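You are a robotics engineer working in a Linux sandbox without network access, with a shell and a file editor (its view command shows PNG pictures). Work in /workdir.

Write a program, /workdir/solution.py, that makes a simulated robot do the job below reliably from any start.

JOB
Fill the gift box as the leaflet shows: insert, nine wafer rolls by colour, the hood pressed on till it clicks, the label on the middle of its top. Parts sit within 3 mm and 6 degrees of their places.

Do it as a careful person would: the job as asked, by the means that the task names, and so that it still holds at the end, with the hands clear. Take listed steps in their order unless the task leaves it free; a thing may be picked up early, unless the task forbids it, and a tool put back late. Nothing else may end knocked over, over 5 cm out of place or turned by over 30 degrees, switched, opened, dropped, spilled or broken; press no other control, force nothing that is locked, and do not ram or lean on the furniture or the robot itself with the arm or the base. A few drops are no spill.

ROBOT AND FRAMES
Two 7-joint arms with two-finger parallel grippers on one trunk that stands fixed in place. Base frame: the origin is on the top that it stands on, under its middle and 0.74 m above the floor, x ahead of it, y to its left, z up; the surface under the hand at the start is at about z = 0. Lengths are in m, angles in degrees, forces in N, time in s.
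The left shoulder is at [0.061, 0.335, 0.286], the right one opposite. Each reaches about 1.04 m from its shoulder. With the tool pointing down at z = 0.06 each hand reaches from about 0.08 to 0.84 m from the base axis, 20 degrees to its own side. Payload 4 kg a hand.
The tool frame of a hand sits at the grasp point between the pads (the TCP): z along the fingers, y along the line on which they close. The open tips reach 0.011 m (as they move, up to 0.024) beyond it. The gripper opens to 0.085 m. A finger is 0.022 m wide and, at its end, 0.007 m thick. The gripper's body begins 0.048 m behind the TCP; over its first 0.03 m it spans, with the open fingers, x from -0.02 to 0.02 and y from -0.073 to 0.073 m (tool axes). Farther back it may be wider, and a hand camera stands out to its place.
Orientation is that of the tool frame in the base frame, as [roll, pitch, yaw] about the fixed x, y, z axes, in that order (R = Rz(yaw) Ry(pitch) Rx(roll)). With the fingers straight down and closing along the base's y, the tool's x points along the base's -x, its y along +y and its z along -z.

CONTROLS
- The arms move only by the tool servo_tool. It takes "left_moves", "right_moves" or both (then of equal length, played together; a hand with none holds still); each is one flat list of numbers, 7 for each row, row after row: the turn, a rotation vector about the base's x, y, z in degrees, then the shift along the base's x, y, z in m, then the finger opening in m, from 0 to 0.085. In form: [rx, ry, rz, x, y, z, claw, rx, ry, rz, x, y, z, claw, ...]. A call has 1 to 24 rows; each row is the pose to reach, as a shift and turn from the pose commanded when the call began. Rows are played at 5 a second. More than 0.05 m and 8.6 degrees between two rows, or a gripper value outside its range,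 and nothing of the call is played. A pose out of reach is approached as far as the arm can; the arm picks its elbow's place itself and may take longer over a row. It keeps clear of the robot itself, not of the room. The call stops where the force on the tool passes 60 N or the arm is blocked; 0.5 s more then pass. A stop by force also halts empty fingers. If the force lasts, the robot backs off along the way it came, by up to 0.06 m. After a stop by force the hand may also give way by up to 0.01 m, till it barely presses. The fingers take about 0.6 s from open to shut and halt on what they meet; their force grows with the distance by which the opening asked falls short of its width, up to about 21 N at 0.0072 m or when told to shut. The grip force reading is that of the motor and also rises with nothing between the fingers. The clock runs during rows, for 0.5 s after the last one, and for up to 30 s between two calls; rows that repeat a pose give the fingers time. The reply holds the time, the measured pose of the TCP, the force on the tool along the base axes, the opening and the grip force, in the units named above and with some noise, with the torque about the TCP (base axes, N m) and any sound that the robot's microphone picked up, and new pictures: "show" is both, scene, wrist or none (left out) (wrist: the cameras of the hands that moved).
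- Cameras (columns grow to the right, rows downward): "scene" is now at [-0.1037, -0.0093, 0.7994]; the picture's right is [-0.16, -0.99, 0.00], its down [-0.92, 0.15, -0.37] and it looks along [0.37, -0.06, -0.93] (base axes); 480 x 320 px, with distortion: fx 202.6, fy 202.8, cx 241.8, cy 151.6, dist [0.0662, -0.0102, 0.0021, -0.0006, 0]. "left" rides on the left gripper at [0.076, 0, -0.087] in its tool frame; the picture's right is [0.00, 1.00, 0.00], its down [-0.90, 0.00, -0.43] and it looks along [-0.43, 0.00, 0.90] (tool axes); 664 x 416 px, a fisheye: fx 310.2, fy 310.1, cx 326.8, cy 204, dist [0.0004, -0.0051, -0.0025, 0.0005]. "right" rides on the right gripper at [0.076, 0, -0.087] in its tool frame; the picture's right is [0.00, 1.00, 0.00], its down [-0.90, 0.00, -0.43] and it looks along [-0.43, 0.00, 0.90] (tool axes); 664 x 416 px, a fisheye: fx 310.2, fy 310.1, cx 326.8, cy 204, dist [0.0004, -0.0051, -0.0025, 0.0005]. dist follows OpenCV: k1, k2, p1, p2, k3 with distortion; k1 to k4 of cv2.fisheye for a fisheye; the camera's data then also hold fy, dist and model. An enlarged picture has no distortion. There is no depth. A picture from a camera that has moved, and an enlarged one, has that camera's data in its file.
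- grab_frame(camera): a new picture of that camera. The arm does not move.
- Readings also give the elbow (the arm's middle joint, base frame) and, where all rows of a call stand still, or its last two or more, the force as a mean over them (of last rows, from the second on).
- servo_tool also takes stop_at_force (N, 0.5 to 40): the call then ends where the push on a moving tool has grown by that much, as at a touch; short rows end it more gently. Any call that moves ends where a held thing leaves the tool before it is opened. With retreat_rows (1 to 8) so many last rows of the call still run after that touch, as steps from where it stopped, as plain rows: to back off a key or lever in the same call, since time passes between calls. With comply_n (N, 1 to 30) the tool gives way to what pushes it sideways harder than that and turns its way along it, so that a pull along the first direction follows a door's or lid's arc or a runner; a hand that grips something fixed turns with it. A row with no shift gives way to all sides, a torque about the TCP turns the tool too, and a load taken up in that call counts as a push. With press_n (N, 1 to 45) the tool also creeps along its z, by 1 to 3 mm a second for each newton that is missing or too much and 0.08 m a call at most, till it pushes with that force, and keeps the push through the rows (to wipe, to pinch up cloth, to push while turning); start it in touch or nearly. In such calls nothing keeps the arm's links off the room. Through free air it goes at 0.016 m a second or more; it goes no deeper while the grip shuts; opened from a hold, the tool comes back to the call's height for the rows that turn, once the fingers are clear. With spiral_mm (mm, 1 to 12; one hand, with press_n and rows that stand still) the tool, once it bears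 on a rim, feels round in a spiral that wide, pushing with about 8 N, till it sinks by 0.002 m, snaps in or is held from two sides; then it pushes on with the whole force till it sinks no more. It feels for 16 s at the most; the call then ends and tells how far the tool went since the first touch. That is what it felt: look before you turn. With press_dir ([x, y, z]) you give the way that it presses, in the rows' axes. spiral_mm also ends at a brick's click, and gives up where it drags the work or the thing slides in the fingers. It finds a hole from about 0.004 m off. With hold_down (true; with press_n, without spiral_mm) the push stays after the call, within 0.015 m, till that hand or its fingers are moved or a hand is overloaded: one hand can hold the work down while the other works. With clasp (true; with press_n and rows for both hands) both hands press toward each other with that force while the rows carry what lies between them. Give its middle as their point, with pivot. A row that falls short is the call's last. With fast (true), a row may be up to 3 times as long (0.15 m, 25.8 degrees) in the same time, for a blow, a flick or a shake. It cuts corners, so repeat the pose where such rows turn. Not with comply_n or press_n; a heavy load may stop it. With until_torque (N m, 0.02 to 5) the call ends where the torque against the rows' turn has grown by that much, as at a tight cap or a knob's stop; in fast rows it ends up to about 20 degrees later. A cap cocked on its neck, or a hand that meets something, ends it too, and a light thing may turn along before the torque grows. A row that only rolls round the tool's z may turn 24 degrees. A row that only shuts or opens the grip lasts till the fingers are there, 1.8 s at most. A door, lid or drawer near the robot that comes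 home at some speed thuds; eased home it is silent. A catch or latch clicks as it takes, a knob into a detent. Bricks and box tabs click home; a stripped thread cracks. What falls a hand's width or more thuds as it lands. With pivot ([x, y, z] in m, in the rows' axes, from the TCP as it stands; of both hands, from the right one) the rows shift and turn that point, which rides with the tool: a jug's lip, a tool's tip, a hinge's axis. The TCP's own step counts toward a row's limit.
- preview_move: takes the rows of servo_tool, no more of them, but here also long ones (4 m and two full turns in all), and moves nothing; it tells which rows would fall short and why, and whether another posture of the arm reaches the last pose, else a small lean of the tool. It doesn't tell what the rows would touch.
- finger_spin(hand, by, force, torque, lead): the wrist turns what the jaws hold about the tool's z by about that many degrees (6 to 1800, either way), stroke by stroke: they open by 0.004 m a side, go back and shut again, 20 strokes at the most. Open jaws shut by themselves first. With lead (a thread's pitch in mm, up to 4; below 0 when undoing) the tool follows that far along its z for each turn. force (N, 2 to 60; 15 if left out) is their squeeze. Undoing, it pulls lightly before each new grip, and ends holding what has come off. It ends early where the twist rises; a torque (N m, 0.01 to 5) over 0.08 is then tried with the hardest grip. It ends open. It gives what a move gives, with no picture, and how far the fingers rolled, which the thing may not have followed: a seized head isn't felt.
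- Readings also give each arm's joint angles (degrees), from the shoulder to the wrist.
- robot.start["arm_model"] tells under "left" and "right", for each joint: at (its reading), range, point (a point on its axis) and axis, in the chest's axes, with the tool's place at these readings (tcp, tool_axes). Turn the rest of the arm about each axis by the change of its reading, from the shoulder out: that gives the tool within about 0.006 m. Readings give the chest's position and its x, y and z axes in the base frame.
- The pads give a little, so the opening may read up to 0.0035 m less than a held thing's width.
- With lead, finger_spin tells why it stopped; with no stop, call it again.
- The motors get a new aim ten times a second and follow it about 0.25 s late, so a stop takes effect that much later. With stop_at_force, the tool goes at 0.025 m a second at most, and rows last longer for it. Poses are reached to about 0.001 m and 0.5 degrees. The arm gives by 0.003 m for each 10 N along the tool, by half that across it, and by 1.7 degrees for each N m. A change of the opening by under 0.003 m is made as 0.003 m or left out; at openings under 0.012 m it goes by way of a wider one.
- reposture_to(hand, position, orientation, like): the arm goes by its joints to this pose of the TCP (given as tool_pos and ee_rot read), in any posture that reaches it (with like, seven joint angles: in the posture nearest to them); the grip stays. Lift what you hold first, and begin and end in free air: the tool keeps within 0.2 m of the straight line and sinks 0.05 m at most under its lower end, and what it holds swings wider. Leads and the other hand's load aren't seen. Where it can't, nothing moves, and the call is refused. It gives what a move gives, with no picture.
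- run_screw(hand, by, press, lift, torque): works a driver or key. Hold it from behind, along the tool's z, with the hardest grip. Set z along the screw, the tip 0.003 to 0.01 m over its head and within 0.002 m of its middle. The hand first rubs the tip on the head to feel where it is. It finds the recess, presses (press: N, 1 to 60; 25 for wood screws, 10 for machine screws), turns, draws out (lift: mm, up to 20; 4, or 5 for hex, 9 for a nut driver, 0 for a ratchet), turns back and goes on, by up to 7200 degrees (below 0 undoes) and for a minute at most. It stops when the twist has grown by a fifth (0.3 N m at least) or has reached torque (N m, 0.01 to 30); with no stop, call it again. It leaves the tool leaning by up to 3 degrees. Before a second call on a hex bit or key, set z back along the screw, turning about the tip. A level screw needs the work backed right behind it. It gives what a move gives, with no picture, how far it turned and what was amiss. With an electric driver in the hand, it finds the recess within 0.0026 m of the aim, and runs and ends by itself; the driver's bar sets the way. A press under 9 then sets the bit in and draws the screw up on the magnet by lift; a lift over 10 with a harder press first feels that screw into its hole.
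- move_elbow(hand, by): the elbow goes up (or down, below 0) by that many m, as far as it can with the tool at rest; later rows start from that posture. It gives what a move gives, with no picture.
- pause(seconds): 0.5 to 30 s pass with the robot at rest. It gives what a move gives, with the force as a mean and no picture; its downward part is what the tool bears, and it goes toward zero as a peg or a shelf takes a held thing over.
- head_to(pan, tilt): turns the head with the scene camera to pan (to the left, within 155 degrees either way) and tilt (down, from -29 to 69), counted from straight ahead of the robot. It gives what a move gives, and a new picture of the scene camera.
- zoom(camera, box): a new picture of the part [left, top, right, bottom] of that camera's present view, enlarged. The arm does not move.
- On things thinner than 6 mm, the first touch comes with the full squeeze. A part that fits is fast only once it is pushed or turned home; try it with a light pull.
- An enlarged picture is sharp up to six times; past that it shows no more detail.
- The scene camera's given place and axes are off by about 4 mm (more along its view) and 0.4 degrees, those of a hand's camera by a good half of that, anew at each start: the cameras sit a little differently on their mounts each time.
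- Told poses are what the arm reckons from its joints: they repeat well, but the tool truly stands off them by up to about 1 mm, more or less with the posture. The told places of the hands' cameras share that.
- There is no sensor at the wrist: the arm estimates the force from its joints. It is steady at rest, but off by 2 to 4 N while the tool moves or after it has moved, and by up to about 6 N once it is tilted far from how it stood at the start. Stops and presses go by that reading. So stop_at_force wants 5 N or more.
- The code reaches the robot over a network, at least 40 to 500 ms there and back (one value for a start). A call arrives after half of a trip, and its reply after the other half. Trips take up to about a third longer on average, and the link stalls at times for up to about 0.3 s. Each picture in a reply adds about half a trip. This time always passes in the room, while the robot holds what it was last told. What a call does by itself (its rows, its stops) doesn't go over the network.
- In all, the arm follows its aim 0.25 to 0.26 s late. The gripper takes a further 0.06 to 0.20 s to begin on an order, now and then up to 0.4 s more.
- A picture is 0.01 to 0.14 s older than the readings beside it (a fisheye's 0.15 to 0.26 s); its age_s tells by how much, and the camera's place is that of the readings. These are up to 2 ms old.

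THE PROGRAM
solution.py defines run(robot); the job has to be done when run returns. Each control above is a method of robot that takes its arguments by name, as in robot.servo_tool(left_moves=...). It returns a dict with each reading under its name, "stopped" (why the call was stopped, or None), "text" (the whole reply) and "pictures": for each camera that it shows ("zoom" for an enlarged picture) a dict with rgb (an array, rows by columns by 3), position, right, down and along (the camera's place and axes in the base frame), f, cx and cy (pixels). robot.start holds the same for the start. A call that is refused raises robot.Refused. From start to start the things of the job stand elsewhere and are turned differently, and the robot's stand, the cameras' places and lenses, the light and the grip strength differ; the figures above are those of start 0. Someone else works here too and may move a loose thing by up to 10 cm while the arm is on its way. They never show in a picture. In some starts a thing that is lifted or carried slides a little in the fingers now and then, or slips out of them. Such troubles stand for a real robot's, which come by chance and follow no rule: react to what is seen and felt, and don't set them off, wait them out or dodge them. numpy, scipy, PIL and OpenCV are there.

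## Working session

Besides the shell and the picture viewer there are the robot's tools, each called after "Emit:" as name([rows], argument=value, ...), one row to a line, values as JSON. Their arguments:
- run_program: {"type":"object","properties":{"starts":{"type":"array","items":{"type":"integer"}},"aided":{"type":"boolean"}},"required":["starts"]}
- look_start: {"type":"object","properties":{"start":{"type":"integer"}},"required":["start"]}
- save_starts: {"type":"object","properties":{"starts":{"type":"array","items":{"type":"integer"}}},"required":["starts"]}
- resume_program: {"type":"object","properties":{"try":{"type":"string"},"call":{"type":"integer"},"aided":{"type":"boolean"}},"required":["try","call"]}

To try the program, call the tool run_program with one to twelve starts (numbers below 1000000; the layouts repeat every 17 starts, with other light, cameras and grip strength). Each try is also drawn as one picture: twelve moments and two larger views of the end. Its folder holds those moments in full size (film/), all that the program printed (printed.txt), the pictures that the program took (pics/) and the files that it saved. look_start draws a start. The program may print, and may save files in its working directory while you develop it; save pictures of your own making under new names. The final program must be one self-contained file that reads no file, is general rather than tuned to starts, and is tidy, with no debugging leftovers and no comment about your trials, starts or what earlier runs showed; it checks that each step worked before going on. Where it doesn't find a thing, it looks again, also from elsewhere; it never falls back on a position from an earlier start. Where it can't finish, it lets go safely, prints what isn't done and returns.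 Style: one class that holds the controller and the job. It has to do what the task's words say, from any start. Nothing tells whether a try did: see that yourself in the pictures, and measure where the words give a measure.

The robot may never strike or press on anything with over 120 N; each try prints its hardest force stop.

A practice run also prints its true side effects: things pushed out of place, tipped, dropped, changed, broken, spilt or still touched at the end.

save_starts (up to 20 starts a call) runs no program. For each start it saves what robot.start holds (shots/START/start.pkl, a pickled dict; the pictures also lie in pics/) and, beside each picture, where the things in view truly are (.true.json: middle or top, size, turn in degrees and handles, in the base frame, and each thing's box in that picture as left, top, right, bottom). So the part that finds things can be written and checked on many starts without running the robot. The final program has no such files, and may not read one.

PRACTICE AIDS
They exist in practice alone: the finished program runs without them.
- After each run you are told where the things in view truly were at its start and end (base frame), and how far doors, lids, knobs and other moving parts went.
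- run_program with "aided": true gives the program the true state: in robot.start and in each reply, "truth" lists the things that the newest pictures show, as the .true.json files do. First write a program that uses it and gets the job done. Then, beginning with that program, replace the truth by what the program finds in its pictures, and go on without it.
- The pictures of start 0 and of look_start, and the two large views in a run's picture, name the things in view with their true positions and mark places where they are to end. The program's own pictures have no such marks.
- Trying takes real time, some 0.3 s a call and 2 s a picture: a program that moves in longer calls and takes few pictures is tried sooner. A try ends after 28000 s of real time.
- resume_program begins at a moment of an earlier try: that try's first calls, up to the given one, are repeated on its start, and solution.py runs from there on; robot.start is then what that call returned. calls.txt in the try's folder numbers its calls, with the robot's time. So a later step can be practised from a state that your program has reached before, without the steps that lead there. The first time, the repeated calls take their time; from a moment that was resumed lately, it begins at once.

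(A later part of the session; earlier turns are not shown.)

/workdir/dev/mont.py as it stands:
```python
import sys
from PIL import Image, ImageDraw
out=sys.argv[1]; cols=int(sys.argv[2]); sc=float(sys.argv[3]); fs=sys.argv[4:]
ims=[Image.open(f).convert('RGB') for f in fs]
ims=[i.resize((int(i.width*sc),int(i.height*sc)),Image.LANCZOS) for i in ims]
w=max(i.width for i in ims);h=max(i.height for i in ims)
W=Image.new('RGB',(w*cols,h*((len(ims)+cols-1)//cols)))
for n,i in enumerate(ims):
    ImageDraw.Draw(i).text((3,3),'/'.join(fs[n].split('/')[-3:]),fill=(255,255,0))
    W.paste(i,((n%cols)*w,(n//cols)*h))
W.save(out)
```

```bash
cd /workdir; cat dev/parts/c_vision.py
```

```text
    # ------------------------------------------------------------------ pictures

    def camera_pose(self, picture):
        pose = np.eye(4)
        axes = np.stack([picture['right'], picture['down'], picture['along']], 1)
        pose[:3, :3] = Rotation.from_matrix(axes).as_matrix()
        pose[:3, 3] = picture['position']
        return pose

    def look(self, camera, points):
        """An enlarged picture that takes in these points, as far as the camera sees them."""
        lens = self.lens[camera]
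        eye = self.camera_pose(lens) if camera == 'scene' else self.tool(camera) @ self.mount[camera]
        local = carry(inv(eye), points)
        off = np.hypot(local[:, 0], local[:, 1]) + 1e-9
        angle = np.arctan2(off, local[:, 2])
        spread = angle if lens.get('model') == 'fisheye' else np.tan(angle) * (1 + lens['dist'][0] * np.tan(angle) ** 2)
        size = np.array(lens['rgb'].shape[1::-1])
        places = np.clip(local[:, :2] * (lens['f'] * spread / off)[:, None] + (lens['cx'], lens['cy']), 0, size)
        span = np.minimum(max(np.ptp(places, axis=0).max() + 8, size[0] / 6), size)
        corner = np.clip((places.min(0) + places.max(0) - span) / 2, 0, size - span)
        reply = self.call('zoom', camera=camera, box=[int(v) for v in (*corner, *(corner + span))])
        shot = self.develop(camera, reply['pictures']['zoom'], points)
        if camera != 'scene':
            self.hide(shot, moved(self.tool(camera), self.hand_balls(self.reading[camera + '_finger_gap'])[:FINGERS]))
        return shot

    def develop(self, camera, picture, points):
        """Turn a picture into tones that are zero on the bare table, whatever the light."""
        shot = SimpleNamespace(camera=camera, told=self.camera_pose(picture), f=picture['f'],
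                               centre=np.array([picture['cx'], picture['cy']]))
        if camera in HANDS:
            shot.told[:3, 3] = (self.tool(camera) @ self.mount[camera])[:3, 3]
        logs = np.log(picture['rgb'].astype(np.float32) + 4)
        shot.hidden = np.zeros(logs.shape[:2], np.float32)
        shot.tone = np.dstack([logs[..., 0] - logs[..., 1], logs[..., 1] - logs[..., 2], logs.mean(2)])
        if camera not in self.table_tone:
            ground = np.linspace(points.min(0), points.max(0), 40)
            tones = self.sample(shot, np.array([(x, y, 0) for x in ground[:, 0] for y in ground[:, 1]]))
            tones = tones[np.isfinite(tones[:, 0])]
            off = norm((tones - np.median(tones, 0)) * (1, 1, 0.2), axis=1)
            self.table_tone[camera] = np.median(tones[off <= np.median(off)], 0)
        shot.tone -= self.table_tone[camera]
        return shot

    def eye(self, shot):
        """Where the camera truly was for this picture."""
        return shot.told @ self.trim[shot.camera]

    def project(self, shot, points, eye=None):
        eye = self.eye(shot) if eye is None else eye
        local = (points - eye[:3, 3]) @ eye[:3, :3]
        return local[..., :2] / np.maximum(local[..., 2:], 1e-3) * shot.f + shot.centre

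    def pixels(self, image, places):
        """The image at these places; not-a-number outside it."""
        grid = places.astype(np.float32).reshape(len(places), -1, 2)
        values = cv2.remap(image, grid, None, cv2.INTER_LINEAR, borderValue=[np.nan] * 4)
        return values.reshape(places.shape[:-1] + image.shape[2:])

    def sample(self, shot, points):
        return self.pixels(shot.tone, self.project(shot, points))

    def hide(self, shot, balls):
        """Mark what these balls (x, y, z, radius) cover, so that no edge is sought there."""
        eye = self.eye(shot)
        balls = balls[(balls[:, :3] - eye[:3, 3]) @ eye[:3, 2] > 0.02]
        radii = balls[:, 3] * shot.f / ((balls[:, :3] - eye[:3, 3]) @ eye[:3, 2])
        for place, radius in zip(self.project(shot, balls[:, :3]), radii):
            cv2.circle(shot.hidden, (int(place[0]), int(place[1])), int(radius), 1.0, -1)

    def hide_solid(self, shot, corners):
        """Mark what the solid between these corners covers."""
        places = np.clip(self.project(shot, corners), -20000, 20000).astype(np.int32)
        cv2.fillConvexPoly(shot.hidden, cv2.convexHull(places), 1.0)

    # ------------------------------------------------------------------ finding things

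    def likeness(self, colour, tone):
        """How much a tone looks like this colour, from 0 to 1."""
        red, yellow, light = np.moveaxis(tone, -1, 0)
        if colour == 'pink':
            return ramp(red, 0.35, 0.5) * ramp(red - 1.6 * yellow, 0.1, 0.3)
        if colour == 'green':
            return ramp(-red, 0.06, 0.15) * ramp(yellow, 0.25, 0.45)
        if colour == 'chocolate':
            return ramp(red, 0.2, 0.32) * ramp(-light, 0.35, 0.6) * ramp(red - 0.6 * yellow, 0, 0.1) \
                * ramp(2.6 * yellow - red, -0.1, 0.1)
        if colour == 'orange':
            return ramp(red, 0.2, 0.3) * ramp(yellow, 0.3, 0.45) * ramp(light, -0.75, -0.5)
        return ramp(yellow, 0.12, 0.3) * ramp(red, 0.0, 0.08) * ramp(light, -1.2, -0.8)

    def stencils(self, name, x, y):
        """A thing seen from above, as layers: height, evidence, where it is high, where it is low."""
        radius = np.hypot(x, y)
        length, width, height = SIZE.get(name, (0, 0, 0))
        rim = np.maximum(abs(x) - length / 2, abs(y) - width / 2)

        def colour(kind):
            return lambda tone: self.likeness(kind, tone)

        def brightness(tone):
            return ramp(tone @ BLUE, -0.45, 0.3)

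        def thin_gold(tone):
            warmth = np.minimum(tone[..., 1] + np.minimum(tone[..., 0], 0), 0.4)
            return ramp(cv2.morphologyEx(warmth, cv2.MORPH_TOPHAT, np.ones((5, 5))), 0.03, 0.13)

        def paper(tone):
            return ramp(np.maximum(tone[..., 2], np.minimum(tone[..., 1], 0.2)), -0.1, 0.25)

        if name == 'base':
            return [(0.014, colour('gold'), rim < 0, abs(rim - 0.008) < 0.008)]
        if name == 'insert':
            holes = np.array([np.hypot(x - a, y - b) for a, b in HOLES])
            face = (rim < -0.001) & (holes.min(0) > 0.010)
            layers = [(height, brightness, face, low) for low in (holes.min(0) < 0.007, abs(rim - 0.005) < 0.003)]
            for kind, indices in FILLING.items():
                if self.filled >= set(indices):
                    tops = abs(holes[list(indices)].min(0) - 0.006) < 0.0015
                    layers.append((height + ROLL_SHOWS - 0.003, colour(kind), tops, abs(rim - 0.015) < 0.01))
            return layers
        if name == 'hood':
            return [(0.0015, thin_gold, abs(rim + 0.001) < 0.0012, abs(abs(rim + 0.001) - 0.007) < 0.002)]
        if name == 'rack':
            return [(0.02, lambda tone: ramp(abs(tone[..., 0]) + tone[..., 1], 0.15, 0.35),
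                     abs(rim + 0.015) < 0.01, abs(rim - 0.015) < 0.01)]
        if name == 'label':
            return [(0, colour('orange'), abs(radius - 0.017) < 0.006, abs(radius - 0.03) < 0.004)]
        if name == 'block':
            disc = np.hypot(x, y - LABEL_ON_BLOCK[1])
            return [(height, colour('orange'), abs(disc - 0.017) < 0.006, abs(disc - 0.03) < 0.004),
                    (height, lambda tone: ramp(tone[..., 2], 0.05, 0.25) * ramp(tone[..., 1], 0.05, 0.15),
                     (rim < -0.006) & (disc > 0.026), (abs(rim - 0.004) < 0.006) | (disc < 0.022))]
        if name == 'leaflet':
            return [(0, paper, (rim < 0) & (y < -0.04), (rim > 0.003) & (rim < 0.025) & (y < -0.07))]
        face = abs(radius - 0.0058) < 0.0012
        return [(0, colour(name), face, abs(radius - 0.011) < 0.002),
                (0, lambda tone: ramp(tone[..., 2], -2.6, -0.6), face, radius < 0.0033)]

    def search(self, shots, name, around, reach, yaws):
        """Slide a thing's stencils over the plane of the pose around: the best pose, and its score up to 1."""
        half = max(SIZE[name][:2]) * 0.6 + 0.03 if name in SIZE else 0.036
        cell = {'leaflet': 0.005, 'rack': 0.003}.get(name, 0.0015 if name in SIZE else 0.0005)
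        edge, count = int(half / cell), (np.ones(2) * reach / cell).astype(int)
        steps = [np.arange(-edge - n, edge + n + 1) * cell for n in count]
        plane = np.dstack([*np.meshgrid(*steps, indexing='ij'), np.zeros((len(steps[0]), len(steps[1])))])
        u, v = np.meshgrid(*[np.arange(-edge, edge + 1) * cell] * 2, indexing='ij')
        views, best = {}, (-1.0, None)
        for yaw in yaws:
            c, s = np.cos(np.radians(yaw)), np.sin(np.radians(yaw))
            layers, total = self.stencils(name, c * u + s * v, c * v - s * u), 0
            for index, (height, evidence, high, low) in enumerate(layers):
                if index not in views:
                    layer = carry(around, plane + (0, 0, height))
                    tones = np.array([self.top_view(shot, layer, cell) for shot in shots])
                    tone = np.nansum(tones, 0) / np.maximum(np.isfinite(tones).sum(0), 1)
                    views[index] = evidence(tone.astype(np.float32)).astype(np.float32)
                stencil = (high / high.sum() - low / low.sum()).astype(np.float32)
                total = total + cv2.matchTemplate(views[index], stencil, cv2.TM_CCORR) / len(layers)
            place = np.unravel_index(total.argmax(), total.shape)
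            if total[place] > best[0]:
                best = (float(total[place]), around @ frame(np.r_[(place - count) * cell, 0], yaw))
        return best[1], best[0]

    def top_view(self, shot, plane, cell):
        distance = norm(plane.mean((0, 1)) - shot.told[:3, 3])
        blurred = cv2.GaussianBlur(shot.tone, None, 0.35 * cell * shot.f / distance)
        return self.pixels(blurred, self.project(shot, plane))

    # ------------------------------------------------------------------ measuring things

    def outline(self, name, eye):
        """A thing's sharp edges as seen from eye: points, tangents, and the tone that falls to their right."""
        facing = np.degrees(np.arctan2(eye[1], eye[0]))
        if name == 'base':
            profile = [(0.0006, 0.0003), (0.0001, 0.0093), (0.0005, 0.0099), (0.0025, 0.0196), (0.003, 0.02)]
            return [(*edge, WARM) for edge in sides(*SIZE[name][:2], profile, eye)]
        if name == 'insert':
            length, width, height = SIZE[name]
            holes = [arc((*hole, height), HOLE_RADIUS, 345, 0) for hole in HOLES]
            return [(*edge, BLUE) for edge in holes + sides(length, width, [(0, height)], eye)]
        if name == 'hood':
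            return [(*edge, WARM) for inset, sense in ((0, 1), (0.0015, -1))
                    for edge in sides(*SIZE[name][:2], [(inset, 0), (inset, 0.0048)], eye, sense)]
        if name == 'label':
            return [(*arc((0, 0, 0), LABEL_RADIUS, 0, 354, 60), WARM)]
        if name == 'block':
            liner = [line((0.03, -0.015, 0.046), (0.03, 0.023, 0.046), 14),
                     line((0.027, 0.026, 0.046), (-0.027, 0.026, 0.046), 14),
                     line((-0.03, 0.023, 0.046), (-0.03, -0.015, 0.046), 14)]
            return [(*arc(LABEL_ON_BLOCK, LABEL_RADIUS, 0, 354, 60), WARM)] + [(*edge, LIGHT) for edge in liner]
        far_rim = arc((0, 0, 0), ROLL_RADIUS, facing + 110, facing + 250, 14)
        if name == 'roll top':
            return [(*far_rim, None), (*arc((0, 0, 0), ROLL_BORE, 345, 0), LIGHT)]
        left, right = arc((0, 0, 0), ROLL_RADIUS, facing - 85, facing + 85, 2)[0]
        high, low = (0, 0, 0.025), (0, 0, ROLL_LENGTH - 0.002)
        foot = arc((0, 0, -ROLL_LENGTH), ROLL_RADIUS, facing - 65, facing + 65, 20)
        return [(*edge, HUE[name]) for edge in
                (far_rim, line(left - high, left - low, 24), foot, line(right - low, right - high, 24))]

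    def edge_points(self, shot, eye, points, tangents, look, reach):
        """Seek an edge across each of these points: where it lies, its normal, and whether it is clear."""
        places = self.project(shot, points, eye)
        along = self.project(shot, points + 1e-4 * tangents, eye) - places
        along /= norm(along, axis=1, keepdims=True) + 1e-12
        normal = along[:, ::-1] * (-1, 1)
        scale = shot.f / np.median((points - eye[:3, 3]) @ eye[:3, 2])
        blur = max(1.0, 0.12 * reach * scale)
        span = np.ceil(reach * scale + 1)
        steps = np.arange(-span - 2 * blur, span + 2 * blur, 0.5)
        across = places[:, None] + steps[:, None] * normal[:, None]
        tones = np.mean([self.pixels(shot.tone, across + k * along[:, None]) for k in (-3, -1.5, 0, 1.5, 3)], 0)
        seen = np.isfinite(tones).all((1, 2)) & (self.pixels(shot.hidden, places) < 0.5)
        slope = 5 * blur * gaussian_filter1d(np.nan_to_num(tones), 2 * blur, axis=1, order=1, mode='nearest')
        response = norm(slope * (1.5, 1, 0.5), axis=2) if look is None else -slope @ look
        peak = (response[:, 1:-1] >= response[:, :-2]) & (response[:, 1:-1] >= response[:, 2:])
        favour = np.where(abs(steps) <= span, 1 - 0.5 * (steps / span) ** 2, 0)[1:-1]
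        index = (response[:, 1:-1] * peak * favour).argmax(1) + 1
        before, strength, after = (response[np.arange(len(points)), index + k] for k in (-1, 0, 1))
        offset = steps[index] + 0.25 * (before - after) / np.minimum(before - 2 * strength + after, -1e-9)
        clear = seen & (strength > 0.05) & (abs(offset) <= span)
        return places + offset[:, None] * normal, normal, scale, seen, clear

    def fit(self, shots, name, pose, slack, reach=0.004, calibrate=False):
        """Move a thing's pose until its outline lies on the pictures' edges.

        slack tells how far it may plausibly be off along and about its own axes (m, degrees). With
        calibrate, the camera's place on its mount is fitted too; so is the width of a gripped roll.
        Returns the pose and the share of the outline in view that found its edge.
        """
        slack = np.r_[slack[:3], np.radians(slack[3:]), np.repeat((0.003, 0.002), 3) * calibrate, 0.1 * (name in HUE)]
        free = np.flatnonzero(slack)

        def unpack(values):
            full = np.zeros(13)
            full[free] = values * slack[free]
            squashed = pose @ twist(full[:6]) * (1, 1 + full[12], 1, 1)
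            return squashed, [self.eye(shot) @ twist(full[6:12]) for shot in shots]

        def misses(values):
            thing, eyes = unpack(values)
            return np.concatenate([
                ((found - self.project(shot, carry(thing, points), eye)) * normal).sum(1) / scale
                for shot, eye, (points, found, normal, scale) in zip(shots, eyes, marks)])

        def cost(values):
            miss = misses(values)
            robust = np.sign(miss) * tolerance * np.sqrt(np.log1p((miss / tolerance) ** 2))
            return np.r_[robust / (2 * tolerance), values]

        values = np.zeros(len(free))
        for span in (reach, 0.6 * reach, max(0.3 * reach, 0.0009), 0.0007):
            (thing, eyes), marks, in_view, tolerance = unpack(values), [], 0, span / 5
            for shot, eye in zip(shots, eyes):
                pieces = []
                for points, tangents, look in self.outline(name, carry(inv(thing), eye[:3, 3])):
                    found, normal, scale, seen, clear = self.edge_points(
                        shot, eye, carry(thing, points), tangents @ thing[:3, :3].T, look, span)
                    pieces.append((points[clear], found[clear], normal[clear], np.full(clear.sum(), scale)))
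                    in_view += seen.sum()
                marks.append([np.concatenate(column) for column in zip(*pieces)])
            if sum(len(mark[0]) for mark in marks) < 15:
                return pose, 0.0
            values = least_squares(cost, values, method='lm', diff_step=1e-4, xtol=1e-5).x
        thing, eyes = unpack(values)
        thing[:3, 1] /= norm(thing[:3, 1])
        share = float((abs(misses(values)) < 0.0004).sum() / in_view)
        if calibrate and share > 0.6:
            self.trim[shots[0].camera] = inv(shots[0].told) @ eyes[0]
        return thing, share

    def rack_colours(self, shots, rack):
        """The colour of the roll in each of the rack's slots, or None where it is empty."""
        colours = []
        for slot in SLOTS:
            shaft = carry(rack, [(slot[0] + a, slot[1] + b, z) for z in np.linspace(0.055, 0.078, 6)
                                 for a, b in product((-0.003, 0.003), repeat=2)])
            tones = np.concatenate([self.sample(shot, shaft) for shot in shots])
            votes = {colour: np.nanmean(np.r_[self.likeness(colour, tones), 0]) for colour in FILLING}
            colour = max(votes, key=votes.get)
            colours.append(colour if votes[colour] > 0.3 else None)
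        return colours
```

```bash
cd /workdir; cat dev/lg.sh; bash dev/lg.sh runs/032_start10 "place_hood" 200 | head -90
```

```text
# lg.sh run from_pattern : compact log
awk -v p="$2" '$0 ~ p {f=1} f' $1/log.txt | grep -v "  err" | sed -E 's/^  #([0-9]+) [0-9]+s ser /#\1 /; s/yaw //g; s/tilt/t/g; s/,//g; s/ \| +hood.*//; s/\{.*\}//' | awk '/^  T /{sub(/^  T +/,""); printf " %s", $0; next} {printf "\n%s", $0}' | sed -E 's/ +/ /g' | cut -c1-${3:-200}

> place_hood #73 []
> fetch_part #73 ['hood']
> plan_part #73 ['hood']
< plan_part ['right' '[0.0 0.0 77.0|180.0 0.0 -0.0]' 0]
#74 r [263.1 10.7 138.7] [179.5 9.8 177.7] F [-1.1 0.8 -2.0] g 85.1 0.0 
 #75 185s rep r [338.8 235.3 136.6] [-179.8 0.1 98.6] F [-1.5 0.0 1.0] g 85.1 0.0 [63 52 0 55 0 72 34] 
#76 r [338.8 235.3 136.9] [-179.9 0.1 98.1] F [-2.8 0.9 2.2] g 85.1 0.0 
 z77 search hood 0.71 [338.7 233.5 0.0|0.0 0.0 98.3]
 z77 fit hood 0.71 [338.5 233.9 0.0|0.0 0.0 98.3] d [0.4 0.1 0.0|0.0 0.0 -0.0] 
#78 r [338.7 233.8 122.1] [179.6 -0.3 98.1] F [-0.9 1.8 -0.1] g 82.0 0.1 
 z79 search hood 0.69 [338.5 233.9 0.0|0.0 0.0 98.3]
 z79 fit hood 0.82 [338.5 233.7 0.0|0.0 0.0 98.3] d [-0.2 0.0 0.0|0.0 0.0 -0.0] 
#80 r [338.6 233.2 116.9] [-179.9 0.1 98.6] F [-2.1 0.7 -0.1] g 73.9 0.0 
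#81 r [338.5 233.9 76.6] [-179.8 0.2 98.1] F [-2.5 -0.7 -0.1] g 73.9 0.1 
#82 r [338.5 234.1 77.1] [-179.9 0.1 98.1] F [-2.4 0.8 -1.0] g 59.9 20.7 
#83 r [338.3 233.8 97.5] [-179.9 0.1 98.1] F [-3.2 1.2 -1.4] g 59.9 20.3 
> aim_part #83 ['right' 0]
#84 r [338.6 233.6 179.0] [180.0 -0.1 98.1] F [-1.0 2.0 -0.1] g 56.0 0.1 STOP stopped in row 5 (right hand): the held thing left the tool; the commanded pose is now the measured one ['stopped in row 5
! aim_part: the right hand did not get through: stopped in row 5 (right hand): the held thing left the tool; the commanded pose is now the measured one
! place_hood: the right hand did not get through: stopped in row 5 (right hand): the held thing left the tool; the commanded pose is now the measured one
> let_go #84 []
#85 r [338.6 233.8 179.2] [180.0 -0.1 98.1] F [-0.8 2.1 -0.1] g 67.2 0.1 
> survey #85 []
 #86 204s rep r [353.4 -158.1 425.8] [178.5 -4.7 48.5] F [-1.8 1.3 -1.1] g 67.2 0.2 [36 0 6 85 0 90 18] 
 #87 207s rep r [319.7 -340.0 399.8] [-179.9 0.0 -0.1] F [-3.1 2.4 -1.8] g 67.2 0.1 [0 -7 1 96 0 91 2] 
#88 r [319.8 -340.0 399.8] [-179.9 0.0 0.0] F [-3.0 2.4 -1.6] g 67.2 0.0 
 z90 search insert 0.96 [268.0 7.5 4.0|0.0 0.0 -3.0]
 z93 search insert 0.97 [266.5 7.6 4.0|0.0 0.0 -2.0]
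 z90 search hood 0.64 [271.0 9.0 0.0|0.0 0.0 178.0]
 z94 search hood 0.66 [274.0 8.9 0.0|0.0 0.0 178.0]
 z90 search rack 0.88 [268.0 -225.0 0.0|0.0 0.0 -90.0]
 z95 search rack 0.89 [268.0 -225.0 0.0|0.0 0.0 -90.0]
 z90 search block 0.85 [412.0 28.5 0.0|0.0 0.0 -96.0]
 z96 search block 0.85 [412.0 28.5 0.0|0.0 0.0 -96.0]
> place_hood #96 []
> fetch_part #96 ['hood']
> plan_part #96 ['hood']
< plan_part ['right' '[0.0 0.0 77.0|180.0 0.0 180.0]' 180]
#97 r [319.8 -340.0 399.8] [-179.9 0.0 0.0] F [-2.8 2.5 -1.7] g 85.1 0.0 
 #98 220s rep r [274.0 9.2 137.0] [-179.9 0.2 -1.7] F [-1.5 0.5 -0.8] g 85.1 0.1 [57 25 0 109 0 45 -59] 
#99 r [274.2 9.1 137.4] [-179.8 -0.3 -2.3] F [-0.6 1.0 -0.6] g 85.1 0.1 
 z100 search hood 0.90 [262.1 10.8 0.0|0.0 0.0 178.0]
 z100 fit hood 0.42 [261.7 10.9 0.0|0.0 0.0 178.0] d [0.4 -0.1 0.0|0.0 0.0 0.0] 
 z101 search hood 0.87 [265.1 10.7 0.0|0.0 0.0 178.0]
 z101 fit hood 0.35 [267.0 11.0 0.0|0.0 0.0 178.0] d [-1.9 -0.3 0.0|0.0 0.0 0.0] 
! fetch_part: the hood is not where it was
! place_hood: the hood is not where it was
> let_go #101 []
> survey #101 []
 #102 227s rep r [319.6 -340.0 400.0] [-179.9 0.1 -0.1] F [-2.4 2.0 -1.7] g 85.1 0.1 [0 -7 2 96 0 91 2] 
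#103 r [319.7 -340.0 400.0] [-179.9 0.1 0.0] F [-2.3 1.9 -1.7] g 85.1 0.1 
 z105 search insert 0.96 [268.0 7.5 4.0|0.0 0.0 -3.0]
 z108 search insert 0.97 [266.5 7.6 4.0|0.0 0.0 -2.0]
 z105 search hood 0.64 [271.0 9.0 0.0|0.0 0.0 178.0]
 z109 search hood 0.66 [280.0 8.7 0.0|0.0 0.0 178.0]
 z105 search rack 0.88 [268.0 -225.0 0.0|0.0 0.0 -90.0]
 z110 search rack 0.89 [268.0 -225.0 0.0|0.0 0.0 -90.0]
 z105 search block 0.85 [413.5 30.0 0.0|0.0 0.0 -96.0]
 z111 search block 0.85 [411.9 28.7 0.0|0.0 0.0 -96.0]
> place_hood #111 []
> fetch_part #111 ['hood']
> plan_part #111 ['hood']
< plan_part ['right' '[0.0 0.0 77.0|180.0 0.0 180.0]' 180]
 #112 238s rep r [280.1 8.7 136.6] [180.0 0.1 -1.8] F [-0.7 -0.4 -1.1] g 85.1 0.0 [56 25 -1 109 0 45 -59] 
#113 r [280.5 8.7 137.1] [180.0 0.1 -1.9] F [-0.8 -0.5 -1.1] g 85.1 0.1 
 z114 search hood 0.85 [259.1 10.9 0.0|0.0 0.0 178.0]
 z114 fit hood 0.42 [261.4 10.8 0.0|0.0 0.0 178.0] d [-2.4 0.0 0.0|0.0 0.0 0.0] 
 z115 search hood 0.84 [259.1 10.9 0.0|0.0 0.0 178.0]
 z115 fit hood 0.47 [261.4 10.9 0.0|0.0 0.0 178.0] d [-2.4 -0.1 0.0|0.0 0.0 0.0] 
#116 r [261.1 10.8 122.1] [180.0 0.1 -2.4] F [-2.0 0.8 -1.2] g 82.0 0.1 
 z117 search hood 0.92 [267.4 10.7 0.0|0.0 0.0 178.0]
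 z117 fit hood 0.58 [267.2 10.7 0.0|0.0 0.0 178.0] d [0.2 -0.0 0.0|0.0 0.0 -0.1] 
> plan_part #117 ['hood']
< plan_part ['right' '[0.0 0.0 77.0|180.0 0.0 180.0]' 180]
#118 r [261.2 10.8 138.5] [-179.9 0.1 -2.4] F [-2.4 1.9 -1.6] g 82.0 0.0 
#119 r [261.1 10.8 138.4] [-179.9 -0.4 -2.4] F [-1.1 0.6 -1.2] g 85.1 0.0 
 #120 247s rep r [267.2 11.0 136.9] [-180.0 0.1 -1.9] F [-3.3 0.1 -0.3] g 85.1 0.0 [57 24 -1 110 0 45 -60] 
#121 r [267.2 10.9 137.2] [-179.9 0.1 -1.9] F [-3.2 0.0 -0.2] g 85.1 0.2 
 z122 search hood 0.92 [267.2 10.7 0.0|0.0 0.0 178.0]
 z122 fit hood 0.41 [267.2 10.8 0.0|0.0 0.0 177.9] d [0.0 -0.1 0.0|0.0 0.0 -0.1] 
 z123 search hood 0.92 [267.2 10.7 0.0|0.0 0.0 178.0]
 z123 fit hood 0.41 [267.2 10.6 0.0|0.0 0.0 178.1] d [-0.0 0.2 0.0|0.0 0.0 0.1] 
! fetch_part: the hood is not where it was
! place_hood: the hood is not where it was
> let_go #123 []
> survey #123 []
 #124 253s rep r [319.8 -340.0 400.2] [179.9 -0.2 -0.1] F [-0.7 1.2 -1.8] g 85.1 0.0 [1 -7 2 96 0 91 1] 
#125 r [320.0 -339.7 400.0] [179.9 -0.1 -0.1] F [-0.7 1.4 -1.8] g 85.1 0.1 
 z127 search insert 0.96 [268.0 7.5 4.0|0.0 0.0 -3.0]
```

```bash
cd /workdir; bash dev/lg.sh runs/032_start9 "plan_peeling" 190 | head -75
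```

```text
> plan_peeling #85 []
< plan_peeling ['right' '[0.0 -4.0 35.8|180.0 0.0 -90.0]' '[469.0 15.0 0.0|0.0 0.0 -159.0]' 90]
#86 r [311.5 -85.5 149.9] [-179.9 -0.1 -27.6] F [-0.1 1.6 -0.2] g 0.0 17.1 label [448 15 46] -99.0 t 0 z [46 47]
#88 r [311.5 -85.5 149.5] [-179.9 -0.1 -27.6] F [-0.3 1.5 -0.4] g 85.1 0.1 
 #89 225s rep r [464.7 15.0 137.2] [-179.9 0.0 170.9] F [0.5 0.5 0.3] g 85.1 0.0 [40 39 0 82 0 58 130] 
#90 r [464.7 15.1 137.3] [-179.9 0.0 170.9] F [0.5 0.6 0.3] g 85.1 0.1 
 z91 search block 0.86 [472.7 9.9 0.0|0.0 0.0 -99.0]
 z91 fit block 0.66 [473.4 9.6 0.0|0.0 0.0 -99.4] d [0.1 0.7 0.0|0.0 0.0 -0.4] 
#92 r [469.4 10.1 80.8] [179.7 -0.1 170.9] F [-1.1 0.0 -0.3] g 85.1 0.0 
 z93 search block 0.82 [474.8 9.4 0.0|0.0 0.0 -99.4]
 z93 fit block 0.71 [473.5 9.9 0.0|0.0 0.0 -99.3] d [-0.3 -1.5 0.0|0.0 0.0 0.1] 
#94 r [469.7 10.1 75.6] [-179.8 0.0 170.9] F [-0.2 0.4 1.2] g 85.1 0.1 
#95 r [469.3 10.3 35.5] [-179.9 0.1 170.4] F [-0.4 0.3 0.3] g 85.1 0.1 
#96 r [469.4 10.5 35.6] [-179.9 0.1 170.4] F [-0.1 0.6 -0.6] g 70.0 20.4 
#97 r [467.4 18.4 35.8] [-180.0 0.0 110.6] F [-0.6 0.7 0.3] g 70.0 20.8 
#98 l [270.1 509.7 360.0] [180.0 0.0 39.7] F [0.4 2.0 0.5] g 16.1 0.1 
 #99 241s rep l [270.3 509.8 410.3] [180.0 0.0 39.7] F [1.0 1.2 0.5] g 16.1 0.1 [-39 -5 1 92 0 92 1] 
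 #100 250s rep l [422.8 135.5 213.5] [-109.8 0.1 -159.0] F [-2.3 0.4 2.4] g 16.1 0.0 [-18 34 -2 139 87 -68 84] 
 #101 252s rep l [422.7 135.3 162.8] [-109.8 0.1 -159.0] F [-2.1 -1.3 3.3] g 16.1 0.1 [-18 45 -2 139 83 -69 96] 
#102 l [422.8 135.2 163.1] [-109.8 0.1 -159.0] F [-2.0 -1.4 3.3] g 16.1 0.1 
 z103 search label 0.70 [460.4 40.1 46.3|0.0 0.0 -159.0]
 z103 fit label 1.00 [458.4 41.0 46.9|0.0 0.0 -159.0] d [1.6 -1.6 0.6|0.0 0.0 -0.0] 
#104 l [436.0 99.9 57.2] [-110.3 -0.1 -159.0] F [-0.9 1.4 1.7] g 16.1 0.0 
#105 l [446.1 73.8 56.8] [-109.9 -0.2 -158.9] F [-0.7 3.0 -0.3] g 16.1 0.0 
#106 l [445.9 72.6 56.8] [-109.7 -0.1 -159.0] F [-1.3 1.7 1.4] g 0.4 14.5 label [460 37 48] -159.0 t 0 z [44 52]
#108 l [446.8 73.3 58.5] [-110.2 4.9 -160.9] F [-0.9 2.1 -1.0] g 1.5 15.0 label [461 38 50] -159.0 t 1 z [45 54]
#110 l [446.3 73.0 58.2] [-110.0 -4.4 -157.3] F [-2.2 1.5 -1.0] g 1.5 15.4 label [460 38 50] -159.0 t 1 z [45 54]
#112 l [446.4 73.2 58.5] [-110.0 4.5 -160.7] F [-1.6 3.2 -0.3] g 1.5 15.2 label [461 38 50] -159.0 t 1 z [45 55]
#114 l [446.8 73.0 58.7] [-110.2 -4.5 -157.3] F [-3.3 2.5 -1.6] g 1.5 14.9 label [461 38 50] -159.0 t 1 z [45 55]
#116 l [446.3 73.5 58.6] [-110.2 6.1 -161.3] F [-2.6 4.5 -1.8] g 2.0 15.9 label [460 38 50] -159.0 t 1 z [45 55]
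#118 l [446.2 72.9 58.6] [-110.1 -6.0 -156.5] F [-5.2 4.1 -2.9] g 2.0 15.7 label [460 38 50] -159.0 t 1 z [45 55]
#120 l [446.3 73.4 58.4] [-110.0 6.1 -161.5] F [-2.5 4.6 -1.0] g 2.0 14.9 label [460 38 50] -159.0 t 1 z [45 55]
#122 l [446.2 72.8 58.5] [-110.1 -6.1 -156.5] F [-3.3 3.9 -0.6] g 2.0 15.4 label [460 38 50] -159.0 t 1 z [45 55]
#124 l [446.4 73.3 58.8] [-110.3 8.7 -162.7] F [-1.3 5.0 -2.1] g 2.9 15.7 label [460 38 51] -159.0 t 1 z [46 55]
#126 l [446.3 73.0 58.8] [-110.5 -8.5 -155.3] F [-3.4 2.8 -1.0] g 2.9 16.2 label [460 39 50] -159.0 t 1 z [45 56]
#128 l [446.4 73.3 58.7] [-110.3 8.6 -162.6] F [-1.4 5.3 -1.3] g 2.9 15.9 label [460 38 50] -159.0 t 1 z [46 55]
#130 l [446.3 73.0 58.5] [-110.4 -8.7 -155.4] F [-5.3 3.2 -3.4] g 2.9 16.8 label [460 39 50] -159.0 t 1 z [45 55]
#132 l [447.8 74.4 59.0] [-110.5 12.1 -163.7] F [0.8 4.6 -1.6] g 0.4 14.2 label [460 40 54] -163.0 t 28 z [43 65]
#134 l [445.1 73.6 68.9] [-110.0 0.6 -159.0] F [-4.6 2.0 -6.3] g 0.4 13.8 label [459 39 59] -158.0 t 8 z [53 64]
#136 l [422.8 136.3 80.2] [-110.4 -0.3 -159.0] F [-0.5 -0.7 1.4] g 0.4 13.7 label [437 102 67] -158.0 t 21 z [58 75]
#138 l [422.9 136.1 162.2] [-110.5 -0.3 -159.0] F [-0.4 0.9 2.7] g 0.4 13.6 label [433 112 139] -158.0 t 99 z [120 157]
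 #140 297s rep l [557.7 439.5 470.9] [-100.2 -9.4 -93.1] F [-1.4 0.6 0.9] g 0.4 13.9 [-32 -2 2 128 65 -43 31] 
 #141 REFUSED reposture_to it found no way there; nothing moved
 #142 REFUSED reposture_to it found no way there; nothing moved
 #143 300s rep l [523.9 611.3 454.2] [-111.0 -19.6 -55.8] F [0.8 -0.7 1.3] g 0.4 13.9 [-33 -3 2 121 49 -11 24] 
 #144 302s rep l [425.0 684.8 407.7] [-132.4 -27.0 -16.4] F [1.4 0.3 0.3] g 0.4 13.9 [-32 -4 5 114 33 20 15] 
 #145 306s rep l [269.7 510.0 359.5] [-179.9 -0.1 39.9] F [0.7 3.1 0.1] g 0.4 13.7 [-42 -4 -1 101 0 83 1] 
#146 l [269.9 510.2 359.4] [179.8 0.3 39.9] F [0.8 2.1 -0.5] g 0.4 14.0 label [269 510 320] 40.0 t 90 z [295 344]
#148 r [469.7 10.5 35.9] [180.0 0.1 170.3] F [-0.2 0.4 -0.7] g 70.0 20.5 label [270 510 320] 40.0 t 90 z [296 344]
#150 r [469.7 10.5 35.9] [180.0 0.1 170.3] F [-0.4 0.5 0.2] g 85.1 0.1 label [270 510 320] 40.0 t 90 z [296 344]
#152 r [469.3 10.2 137.1] [179.9 0.1 170.3] F [-0.9 0.6 -0.4] g 85.1 0.0 label [269 510 320] 40.0 t 90 z [296 344]
 #154 323s rep r [320.1 -340.1 400.5] [-180.0 0.0 -0.2] F [-0.8 0.7 -0.7] g 85.1 0.1 [-1 -7 0 96 0 91 2] 
#155 r [320.2 -339.9 400.4] [180.0 0.0 0.4] F [0.1 1.5 0.2] g 85.1 0.0 label [269 510 320] 40.0 t 90 z [296 344]
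 #157 REFUSED reposture_to it found no way there; nothing moved
 #158 329s rep l [390.2 210.0 255.0] [-170.6 42.1 85.9] F [2.0 1.2 -1.4] g 0.4 13.6 [-12 21 0 106 -37 79 -54] 
 #159 333s rep l [325.9 -57.4 162.4] [-110.0 -0.1 152.5] F [1.9 -0.6 0.2] g 0.4 14.0 [17 48 -1 111 -73 73 -110] 
#160 l [326.2 -57.1 162.8] [-110.0 -0.1 151.9] F [1.7 -0.3 0.0] g 0.4 14.0 label [309 -91 149] 153.0 t 21 z [140 158]
#162 r [320.2 -339.9 400.3] [180.0 0.0 0.4] F [0.1 1.3 0.0] g 0.0 16.7 label [309 -91 149] 153.0 t 21 z [140 158]
 #164 346s rep r [301.9 -102.9 239.9] [-180.0 -0.1 -117.8] F [-1.0 -0.2 0.7] g 0.0 16.9 [43 7 0 111 0 60 -160] 
#165 r [302.1 -103.1 240.0] [-180.0 -0.1 -117.8] F [-0.9 -0.3 0.8] g 0.0 17.6 label [309 -91 149] 153.0 t 21 z [140 158]
 z167 search label 0.64 [309.1 -92.3 148.6|-0.1 20.0 -118.1]
 z167 fit label 0.94 [310.0 -90.4 147.7|-0.1 20.0 -118.1] d [-1.7 -0.1 -1.6|0.0 0.0 -0.0] 
 z167 fit insert 0.94 [312.6 -86.9 4.4|0.0 0.0 152.7] d [-1.5 0.9 0.1|0.0 0.0 0.1] 
#168 l [327.7 -55.0 124.4] [-110.0 -0.1 151.9] F [0.3 0.9 0.1] g 0.4 14.1 label [311 -88 110] 153.0 t 21 z [102 119]
#170 r [303.1 -104.3 179.8] [-180.0 -0.1 -117.7] F [1.0 1.1 1.8] g 0.0 16.7 label [311 -88 111] 153.0 t 21 z [102 119]
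 z172 search label 0.46 [310.7 -89.2 108.4|-0.1 20.0 -118.1]
 z172 fit label 0.98 [311.8 -87.2 108.1|-0.1 20.0 -118.1] d [-2.0 0.1 -1.1|-0.0 0.0 -0.0] 
 z172 fit insert 0.96 [312.7 -86.4 4.2|0.0 0.0 152.6] d [0.1 -0.5 -0.2|0.0 0.0 -0.0] 
#173 l [327.6 -55.0 120.8] [-110.0 -0.1 151.9] F [-0.3 0.6 -0.6] g 0.4 13.8 label [311 -88 107] 153.0 t 21 z [98 116]
#175 r [303.5 -103.4 127.9] [-179.9 0.4 -117.7] F [-1.8 0.0 -0.1] g 0.0 17.3 label [311 -88 106] 153.0 t 25 z [96 116]
#177 r [304.2 -102.9 119.7] [-179.8 0.7 -117.7] F [-1.7 0.9 9.3] g 0.0 10.8 ['right_still pressing with: 10'] label [312 -87 106] 153.0 t 55 z [96 115]
#179 l [326.9 -55.1 123.6] [-110.0 0.1 152.0] F [0.1 0.2 0.1] g 7.7 0.1 ['right_still pressing with: 10'] label [312 -87 107] 153.0 t 32 z [95 118]
#181 l [333.4 -42.7 123.5] [-110.0 0.0 152.0] F [1.0 0.2 -0.4] g 7.7 0.0 ['right_still pressing with: 10'] label [313 -83 96] 153.0 t 0 z [96 97]
#183 l [345.7 -19.2 128.1] [-110.0 0.1 152.0] F [0.7 0.2 -0.8] g 7.7 0.0 ['right_still pressing with: 10'] label [313 -83 96] 153.0 t 0 z [96 97]
```

```bash
cd /workdir; grep -E "^(>|<|!)|search|STOP" runs/032_start14/log.txt | cut -c1-150 | sed -n 14,90p; ls runs/032_start14 | head -100 | tr '\n' ' '
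```

```text
> calibrate #18 ['left']
  z21 search base 0.94 [322.1 39.1 0.0|0.0 0.0 171.0]
  z24 search base 0.93 [318.4 44.2 0.0|0.0 0.0 171.0]
  z27 search base 0.93 [317.7 39.8 0.0|0.0 0.0 171.0]
> calibrate #27 ['right']
  z32 search base 0.96 [320.5 42.4 0.0|0.0 0.0 170.2]
  z35 search base 0.95 [318.5 39.7 0.0|0.0 0.0 170.2]
  z38 search base 0.92 [319.7 37.9 0.0|0.0 0.0 170.2]
> place_insert #38 []
> fetch_part #38 ['insert']
> plan_part #38 ['insert']
< plan_part ['right', '[0.0 0.0 39.8|180.0 0.0 180.0]', 180]
  z41 search insert 0.72 [242.8 205.2 0.0|0.0 0.0 -95.0]
  z42 search hood 0.72 [356.5 247.3 0.0|0.0 0.0 87.0]
  z44 search insert 0.73 [243.4 204.4 0.0|0.0 0.0 -95.7]
> aim_part #48 ['right', 180]
  z52 search base 0.90 [319.6 39.9 0.0|0.0 0.0 170.3]
> place_hood #59 []
> fetch_part #59 ['hood']
> plan_part #59 ['hood']
< plan_part ['left', '[0.0 0.0 77.0|180.0 0.0 180.0]', 0]
  z64 search hood 0.69 [356.5 249.1 0.0|0.0 0.0 86.6]
  z66 search hood 0.63 [356.4 249.0 0.0|0.0 0.0 86.6]
> aim_part #70 ['left', 0]
  #84 196s ser l [320.2, 40.5, 121.0] [179.9, -0.1, -9.9] F [0.5, 1.2, 1.9] g 0.0 21.3 {'stop_at_force': 5} STOP stopped in row 10 (left hand): the fo
> place_label #87 []
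> fetch_label #87 []
> plan_peeling #87 []
! plan_peeling: the hands find no way to peel the label off
! fetch_label: the hands find no way to peel the label off
! place_label: the hands find no way to peel the label off
> let_go #87 []
> survey #89 []
  z93 search insert 0.55 [317.5 37.5 4.0|0.0 0.0 -9.0]
  z96 search insert 0.53 [317.5 37.5 4.0|0.0 0.0 -8.0]
  z93 search rack 0.86 [310.0 -225.0 0.0|0.0 0.0 -90.0]
  z97 search rack 0.87 [307.0 -225.0 0.0|0.0 0.0 -90.0]
  z93 search block 0.60 [457.0 45.0 0.0|0.0 0.0 -90.0]
  z98 search block 0.61 [457.0 45.0 0.0|0.0 0.0 -88.0]
> place_label #98 []
> fetch_label #98 []
> plan_peeling #98 []
< plan_peeling ['right', '[0.0 6.0 35.8|180.0 0.0 -90.0]', '[457.0 135.0 0.0|0.0 0.0 -168.0]', 90]
  z101 search block 0.82 [460.0 45.1 0.0|0.0 0.0 -91.0]
  z103 search block 0.75 [460.5 45.7 0.0|0.0 0.0 -87.6]
  z111 search label 0.67 [453.4 161.3 46.3|0.0 0.0 -168.0]
  z158 search label 0.60 [316.9 32.7 149.5|-0.0 19.9 -97.9]
  z163 search label 0.44 [318.9 38.5 108.6|-0.0 19.9 -97.9]
  z180 search label 0.46 [318.5 42.8 95.9|0.0 0.0 -98.6]
  z207 search label 0.44 [319.6 43.4 96.1|0.0 0.0 -98.6]
> let_go #207 []
calls.txt f021_base.jpg f032_base.jpg f041_insert.jpg f042_hood.jpg f044_insert.jpg f052_base.jpg f052_insert.jpg f059_base.jpg f059_insert.jpg f064_hood.jpg f066_hood.jpg f074_hood.jpg f074_insert.jpg f077_hood.jpg f077_insert.jpg f101_block.jpg f103_block.jpg f111_label.jpg f158_insert.jpg f158_label.jpg f163_insert.jpg f163_label.jpg f180_insert.jpg f180_label.jpg f207_insert.jpg f207_label.jpg film film.png log.txt pics printed.txt s004_survey.pkl s038_place_insert.pkl s059_place_hood.pkl s087_place_label.pkl s089_survey.pkl s098_place_label.pkl solution.py z010.pkl z010.png z011.pkl z011.png z012.pkl z012.png z013.pkl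 z013.png z014.pkl z014.png z015.pkl z015.png z016.pkl z016.png z017.pkl z017.png z018.pkl z018.png z021.pkl z021.png z024.pkl z024.png z027.pkl z027.png z032.pkl z032.png z035.pkl z035.png z038.pkl z038.png z041.pkl z041.png z042.pkl z042.png z044.pkl z044.png z052.pkl z052.png z059.pkl z059.png z064.pkl z064.png z066.pkl z066.png z074.pkl z074.png z077.pkl z077.png z093.pkl z093.png z094.pkl z094.png z095.pkl z095.png z096.pkl z096.png z097.pkl z097.png z098.pkl z098.png z101.pkl 
```

```bash
cd /workdir; cat dev/rp.py; cat dev/sim.py | head -60; grep -E "^(>|!)|search" runs/019_start9/log.txt | tail -42 | cut -c1-110 | head -30; ls runs
```

```text
"""replay harness: rebuild a shot + controller state from a run's zNNN.pkl"""
import pickle, sys, time, re, glob
exec(open('dev/core.py').read())
_h=open('dev/hook.py').read(); exec(_h[_h.index('def P(p)'):_h.index('class Spy')]); exec(_h[_h.index('def overlay'):_h.index('def state')])
np.set_printoptions(precision=3, suppress=True, linewidth=190)
class R:
    class Refused(Exception): pass
def shot_of(run,n):
    d=pickle.load(open('%s/z%03d.pkl'%(run,n),'rb')); r=R(); r.start=pickle.load(open('shots/0/start.pkl','rb')); g=GiftBox(r)
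    g.reading.update(d['reading']); g.trim=d['trim']; g.table_tone=d['tone']; g.at=d['at']; g.filled=d['filled']; g.mount=d['mount']; g.truth=d['truth']
    for k in ('done','stock','claw','load'):
        if k in d: setattr(g,k,d[k])
    pic=dict(d['pic'],rgb=cv2.imread('%s/z%03d.png'%(run,n))[...,::-1].copy()); c=d['camera']
    s=g.develop(c,pic,None); s.rgb=pic['rgb']
    if c!='scene': g.hide(s,moved(g.tool(c),g.hand_balls(g.reading[c+'_finger_gap'])[:FINGERS]))
    return g,s
def parse(t):
    v=[float(x) for x in re.findall(r'-?\d+\.?\d*',t)]; return frame(np.array(v[:3])/1000,v[5],v[4],v[3])
def fits(run,name):
    for l in open(run+'/log.txt'):
        m=re.match(r'  z(\d+) fit (%s) ([\d.]+) (\[.*?\]) d (\[.*?\])'%name,l)
        if m: yield int(m[1]),m[2],float(m[3]),parse(m[4]),parse(m[4])@np.linalg.inv(parse(m[5]))
"""offline planner harness"""
import pickle, json, glob, time, sys
exec(open('dev/core.py').read())
np.set_printoptions(precision=3, suppress=True, linewidth=190)
NAMES={'gift box base':'base','holed insert':'insert','clear hood':'hood','roll rack':'rack','label block':'block','leaflet':'leaflet'}
class R:
    class Refused(Exception): pass
def layout(i):
    r=R(); r.start=pickle.load(open('shots/%d/start.pkl'%i,'rb')); g=GiftBox(r)
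    for f in glob.glob('shots/%d/pics/*.true.json'%i):
        T=json.load(open(f)); T=T['things'] if isinstance(T,dict) else T
        for t in T:
            if t['name'] in NAMES: g.at[NAMES[t['name']]]=frame([*t['centre'][:2],0],t['yaw'])
    g.stock=['pink','pink','green','pink','chocolate','green','pink','chocolate','green']
    return g
def setq(g,hand,q):
    T=g.forward(hand,q)[1]; g.reading[hand+'_joint angles']=list(q); g.reading[hand+'_tool_pos']=list(T[:3,3]); g.reading[hand+'_ee_rot']=list(Rotation.from_matrix(T[:3,:3]).as_euler('xyz',degrees=True))
def parked(g):
    for h in HANDS: setq(g,h,g.inverse(h,frame(PARK[h][0],PARK[h][1])@DOWN)[0])
def lean_of(hold): return -round(np.degrees(np.arctan2(hold[2,0],-hold[2,2])))
  z278 search block 0.77 [471.8 11.2 0.0|0.0 0.0 -99.1]
! place_label: the left hand did not get through: stopped in row 3 (left hand): the held thing left the tool; 
> let_go #288 []
> survey #289 []
  z293 search insert 0.13 [152.5 -186.0 4.0|0.0 0.0 -57.0]
  z296 search insert 0.14 [152.5 -186.0 4.0|0.0 0.0 -56.0]
  z293 search rack 0.90 [313.0 -315.0 0.0|0.0 0.0 -90.0]
  z297 search rack 0.92 [313.0 -315.0 0.0|0.0 0.0 -89.0]
  z293 search block 0.58 [172.0 -204.0 0.0|0.0 0.0 84.0]
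  z298 search block 0.58 [170.5 -203.8 0.0|0.0 0.0 82.0]
  z300 search insert 0.13 [151.0 -186.0 4.0|0.0 0.0 -54.0]
  z303 search insert 0.13 [150.1 -184.8 4.0|0.0 0.0 -58.0]
  z305 search insert 0.12 [154.0 -187.5 4.0|0.0 0.0 -57.0]
  z308 search insert 0.14 [155.3 -186.7 4.0|0.0 0.0 -56.0]
! survey: not found: insert
> let_go #308 []
> survey #309 []
  z311 search insert 0.13 [152.5 -186.0 4.0|0.0 0.0 -57.0]
  z314 search insert 0.14 [152.5 -186.0 4.0|0.0 0.0 -56.0]
  z311 search rack 0.90 [313.0 -315.0 0.0|0.0 0.0 -90.0]
  z315 search rack 0.92 [313.0 -315.0 0.0|0.0 0.0 -89.0]
  z311 search block 0.58 [172.0 -204.0 0.0|0.0 0.0 84.0]
  z316 search block 0.58 [170.5 -203.8 0.0|0.0 0.0 82.0]
  z318 search insert 0.13 [149.5 -186.0 4.0|0.0 0.0 -57.0]
  z321 search insert 0.14 [150.8 -185.2 4.0|0.0 0.0 -56.0]
  z323 search insert 0.12 [154.0 -187.5 4.0|0.0 0.0 -57.0]
  z326 search insert 0.13 [154.0 -187.5 4.0|0.0 0.0 -56.0]
! survey: not found: insert
> let_go #326 []
> survey #326 []
002_start1
003_start0
004_start17
004_start18
004_start19
004_start20
004_start21
004_start22
004_start23
004_start24
004_start25
004_start26
004_start27
004_start28
005_start25
006_start1
007_start1
008_start0
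009_start0
010_start0
011_start0
012_start0
013_start1
013_start9
014_start2
015_start8
015_start9
016_start10
017_start1
018_start1
019_start16
019_start9
020_start111
020_start128
020_start43
020_start60
020_start77
020_start94
021_start9
022_start9
023_start145
023_start162
023_start179
023_start230
024_start145
024_start179
024_start196
024_start213
025_start247
025_start264
025_start298
025_start315
026_start9
027_start111
027_start179
027_start77
027_start9
028_start111
028_start179
028_start77
028_start9
029_start111
029_start179
029_start77
029_start9
030_start111
030_start179
030_start9
031_start0
031_start10
031_start14
031_start9
032_start0
032_start10
032_start14
032_start9
```

```bash
cd /workdir; ls runs/019_start9/z29* runs/019_start16/z3[12]*.png | tr '\n' ' '; python dev/mont.py /tmp/m.png 2 1.0 runs/019_start9/z291.png runs/019_start9/z292.png runs/019_start9/z293.png runs/032_start10/z094.png; python -c "
from PIL import Image; print(Image.open('/tmp/m.png').size)"
```

```text
runs/019_start16/z322.png runs/019_start16/z323.png runs/019_start16/z324.png runs/019_start16/z325.png runs/019_start16/z326.png runs/019_start16/z327.png runs/019_start16/z329.png runs/019_start9/z293.pkl runs/019_start9/z293.png runs/019_start9/z294.pkl runs/019_start9/z294.png runs/019_start9/z295.pkl runs/019_start9/z295.png runs/019_start9/z296.pkl runs/019_start9/z296.png runs/019_start9/z297.pkl runs/019_start9/z297.png runs/019_start9/z298.pkl runs/019_start9/z298.png (1293, 862)Traceback (most recent call last):
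  File "/workdir/dev/mont.py", line 4, in <module>
    ims=[Image.open(f).convert('RGB') for f in fs]
         ~~~~~~~~~~^^^
    fp = builtins.open(filename, "rb")
FileNotFoundError: [Errno 2] No such file or directory: 'runs/019_start9/z291.png'
```

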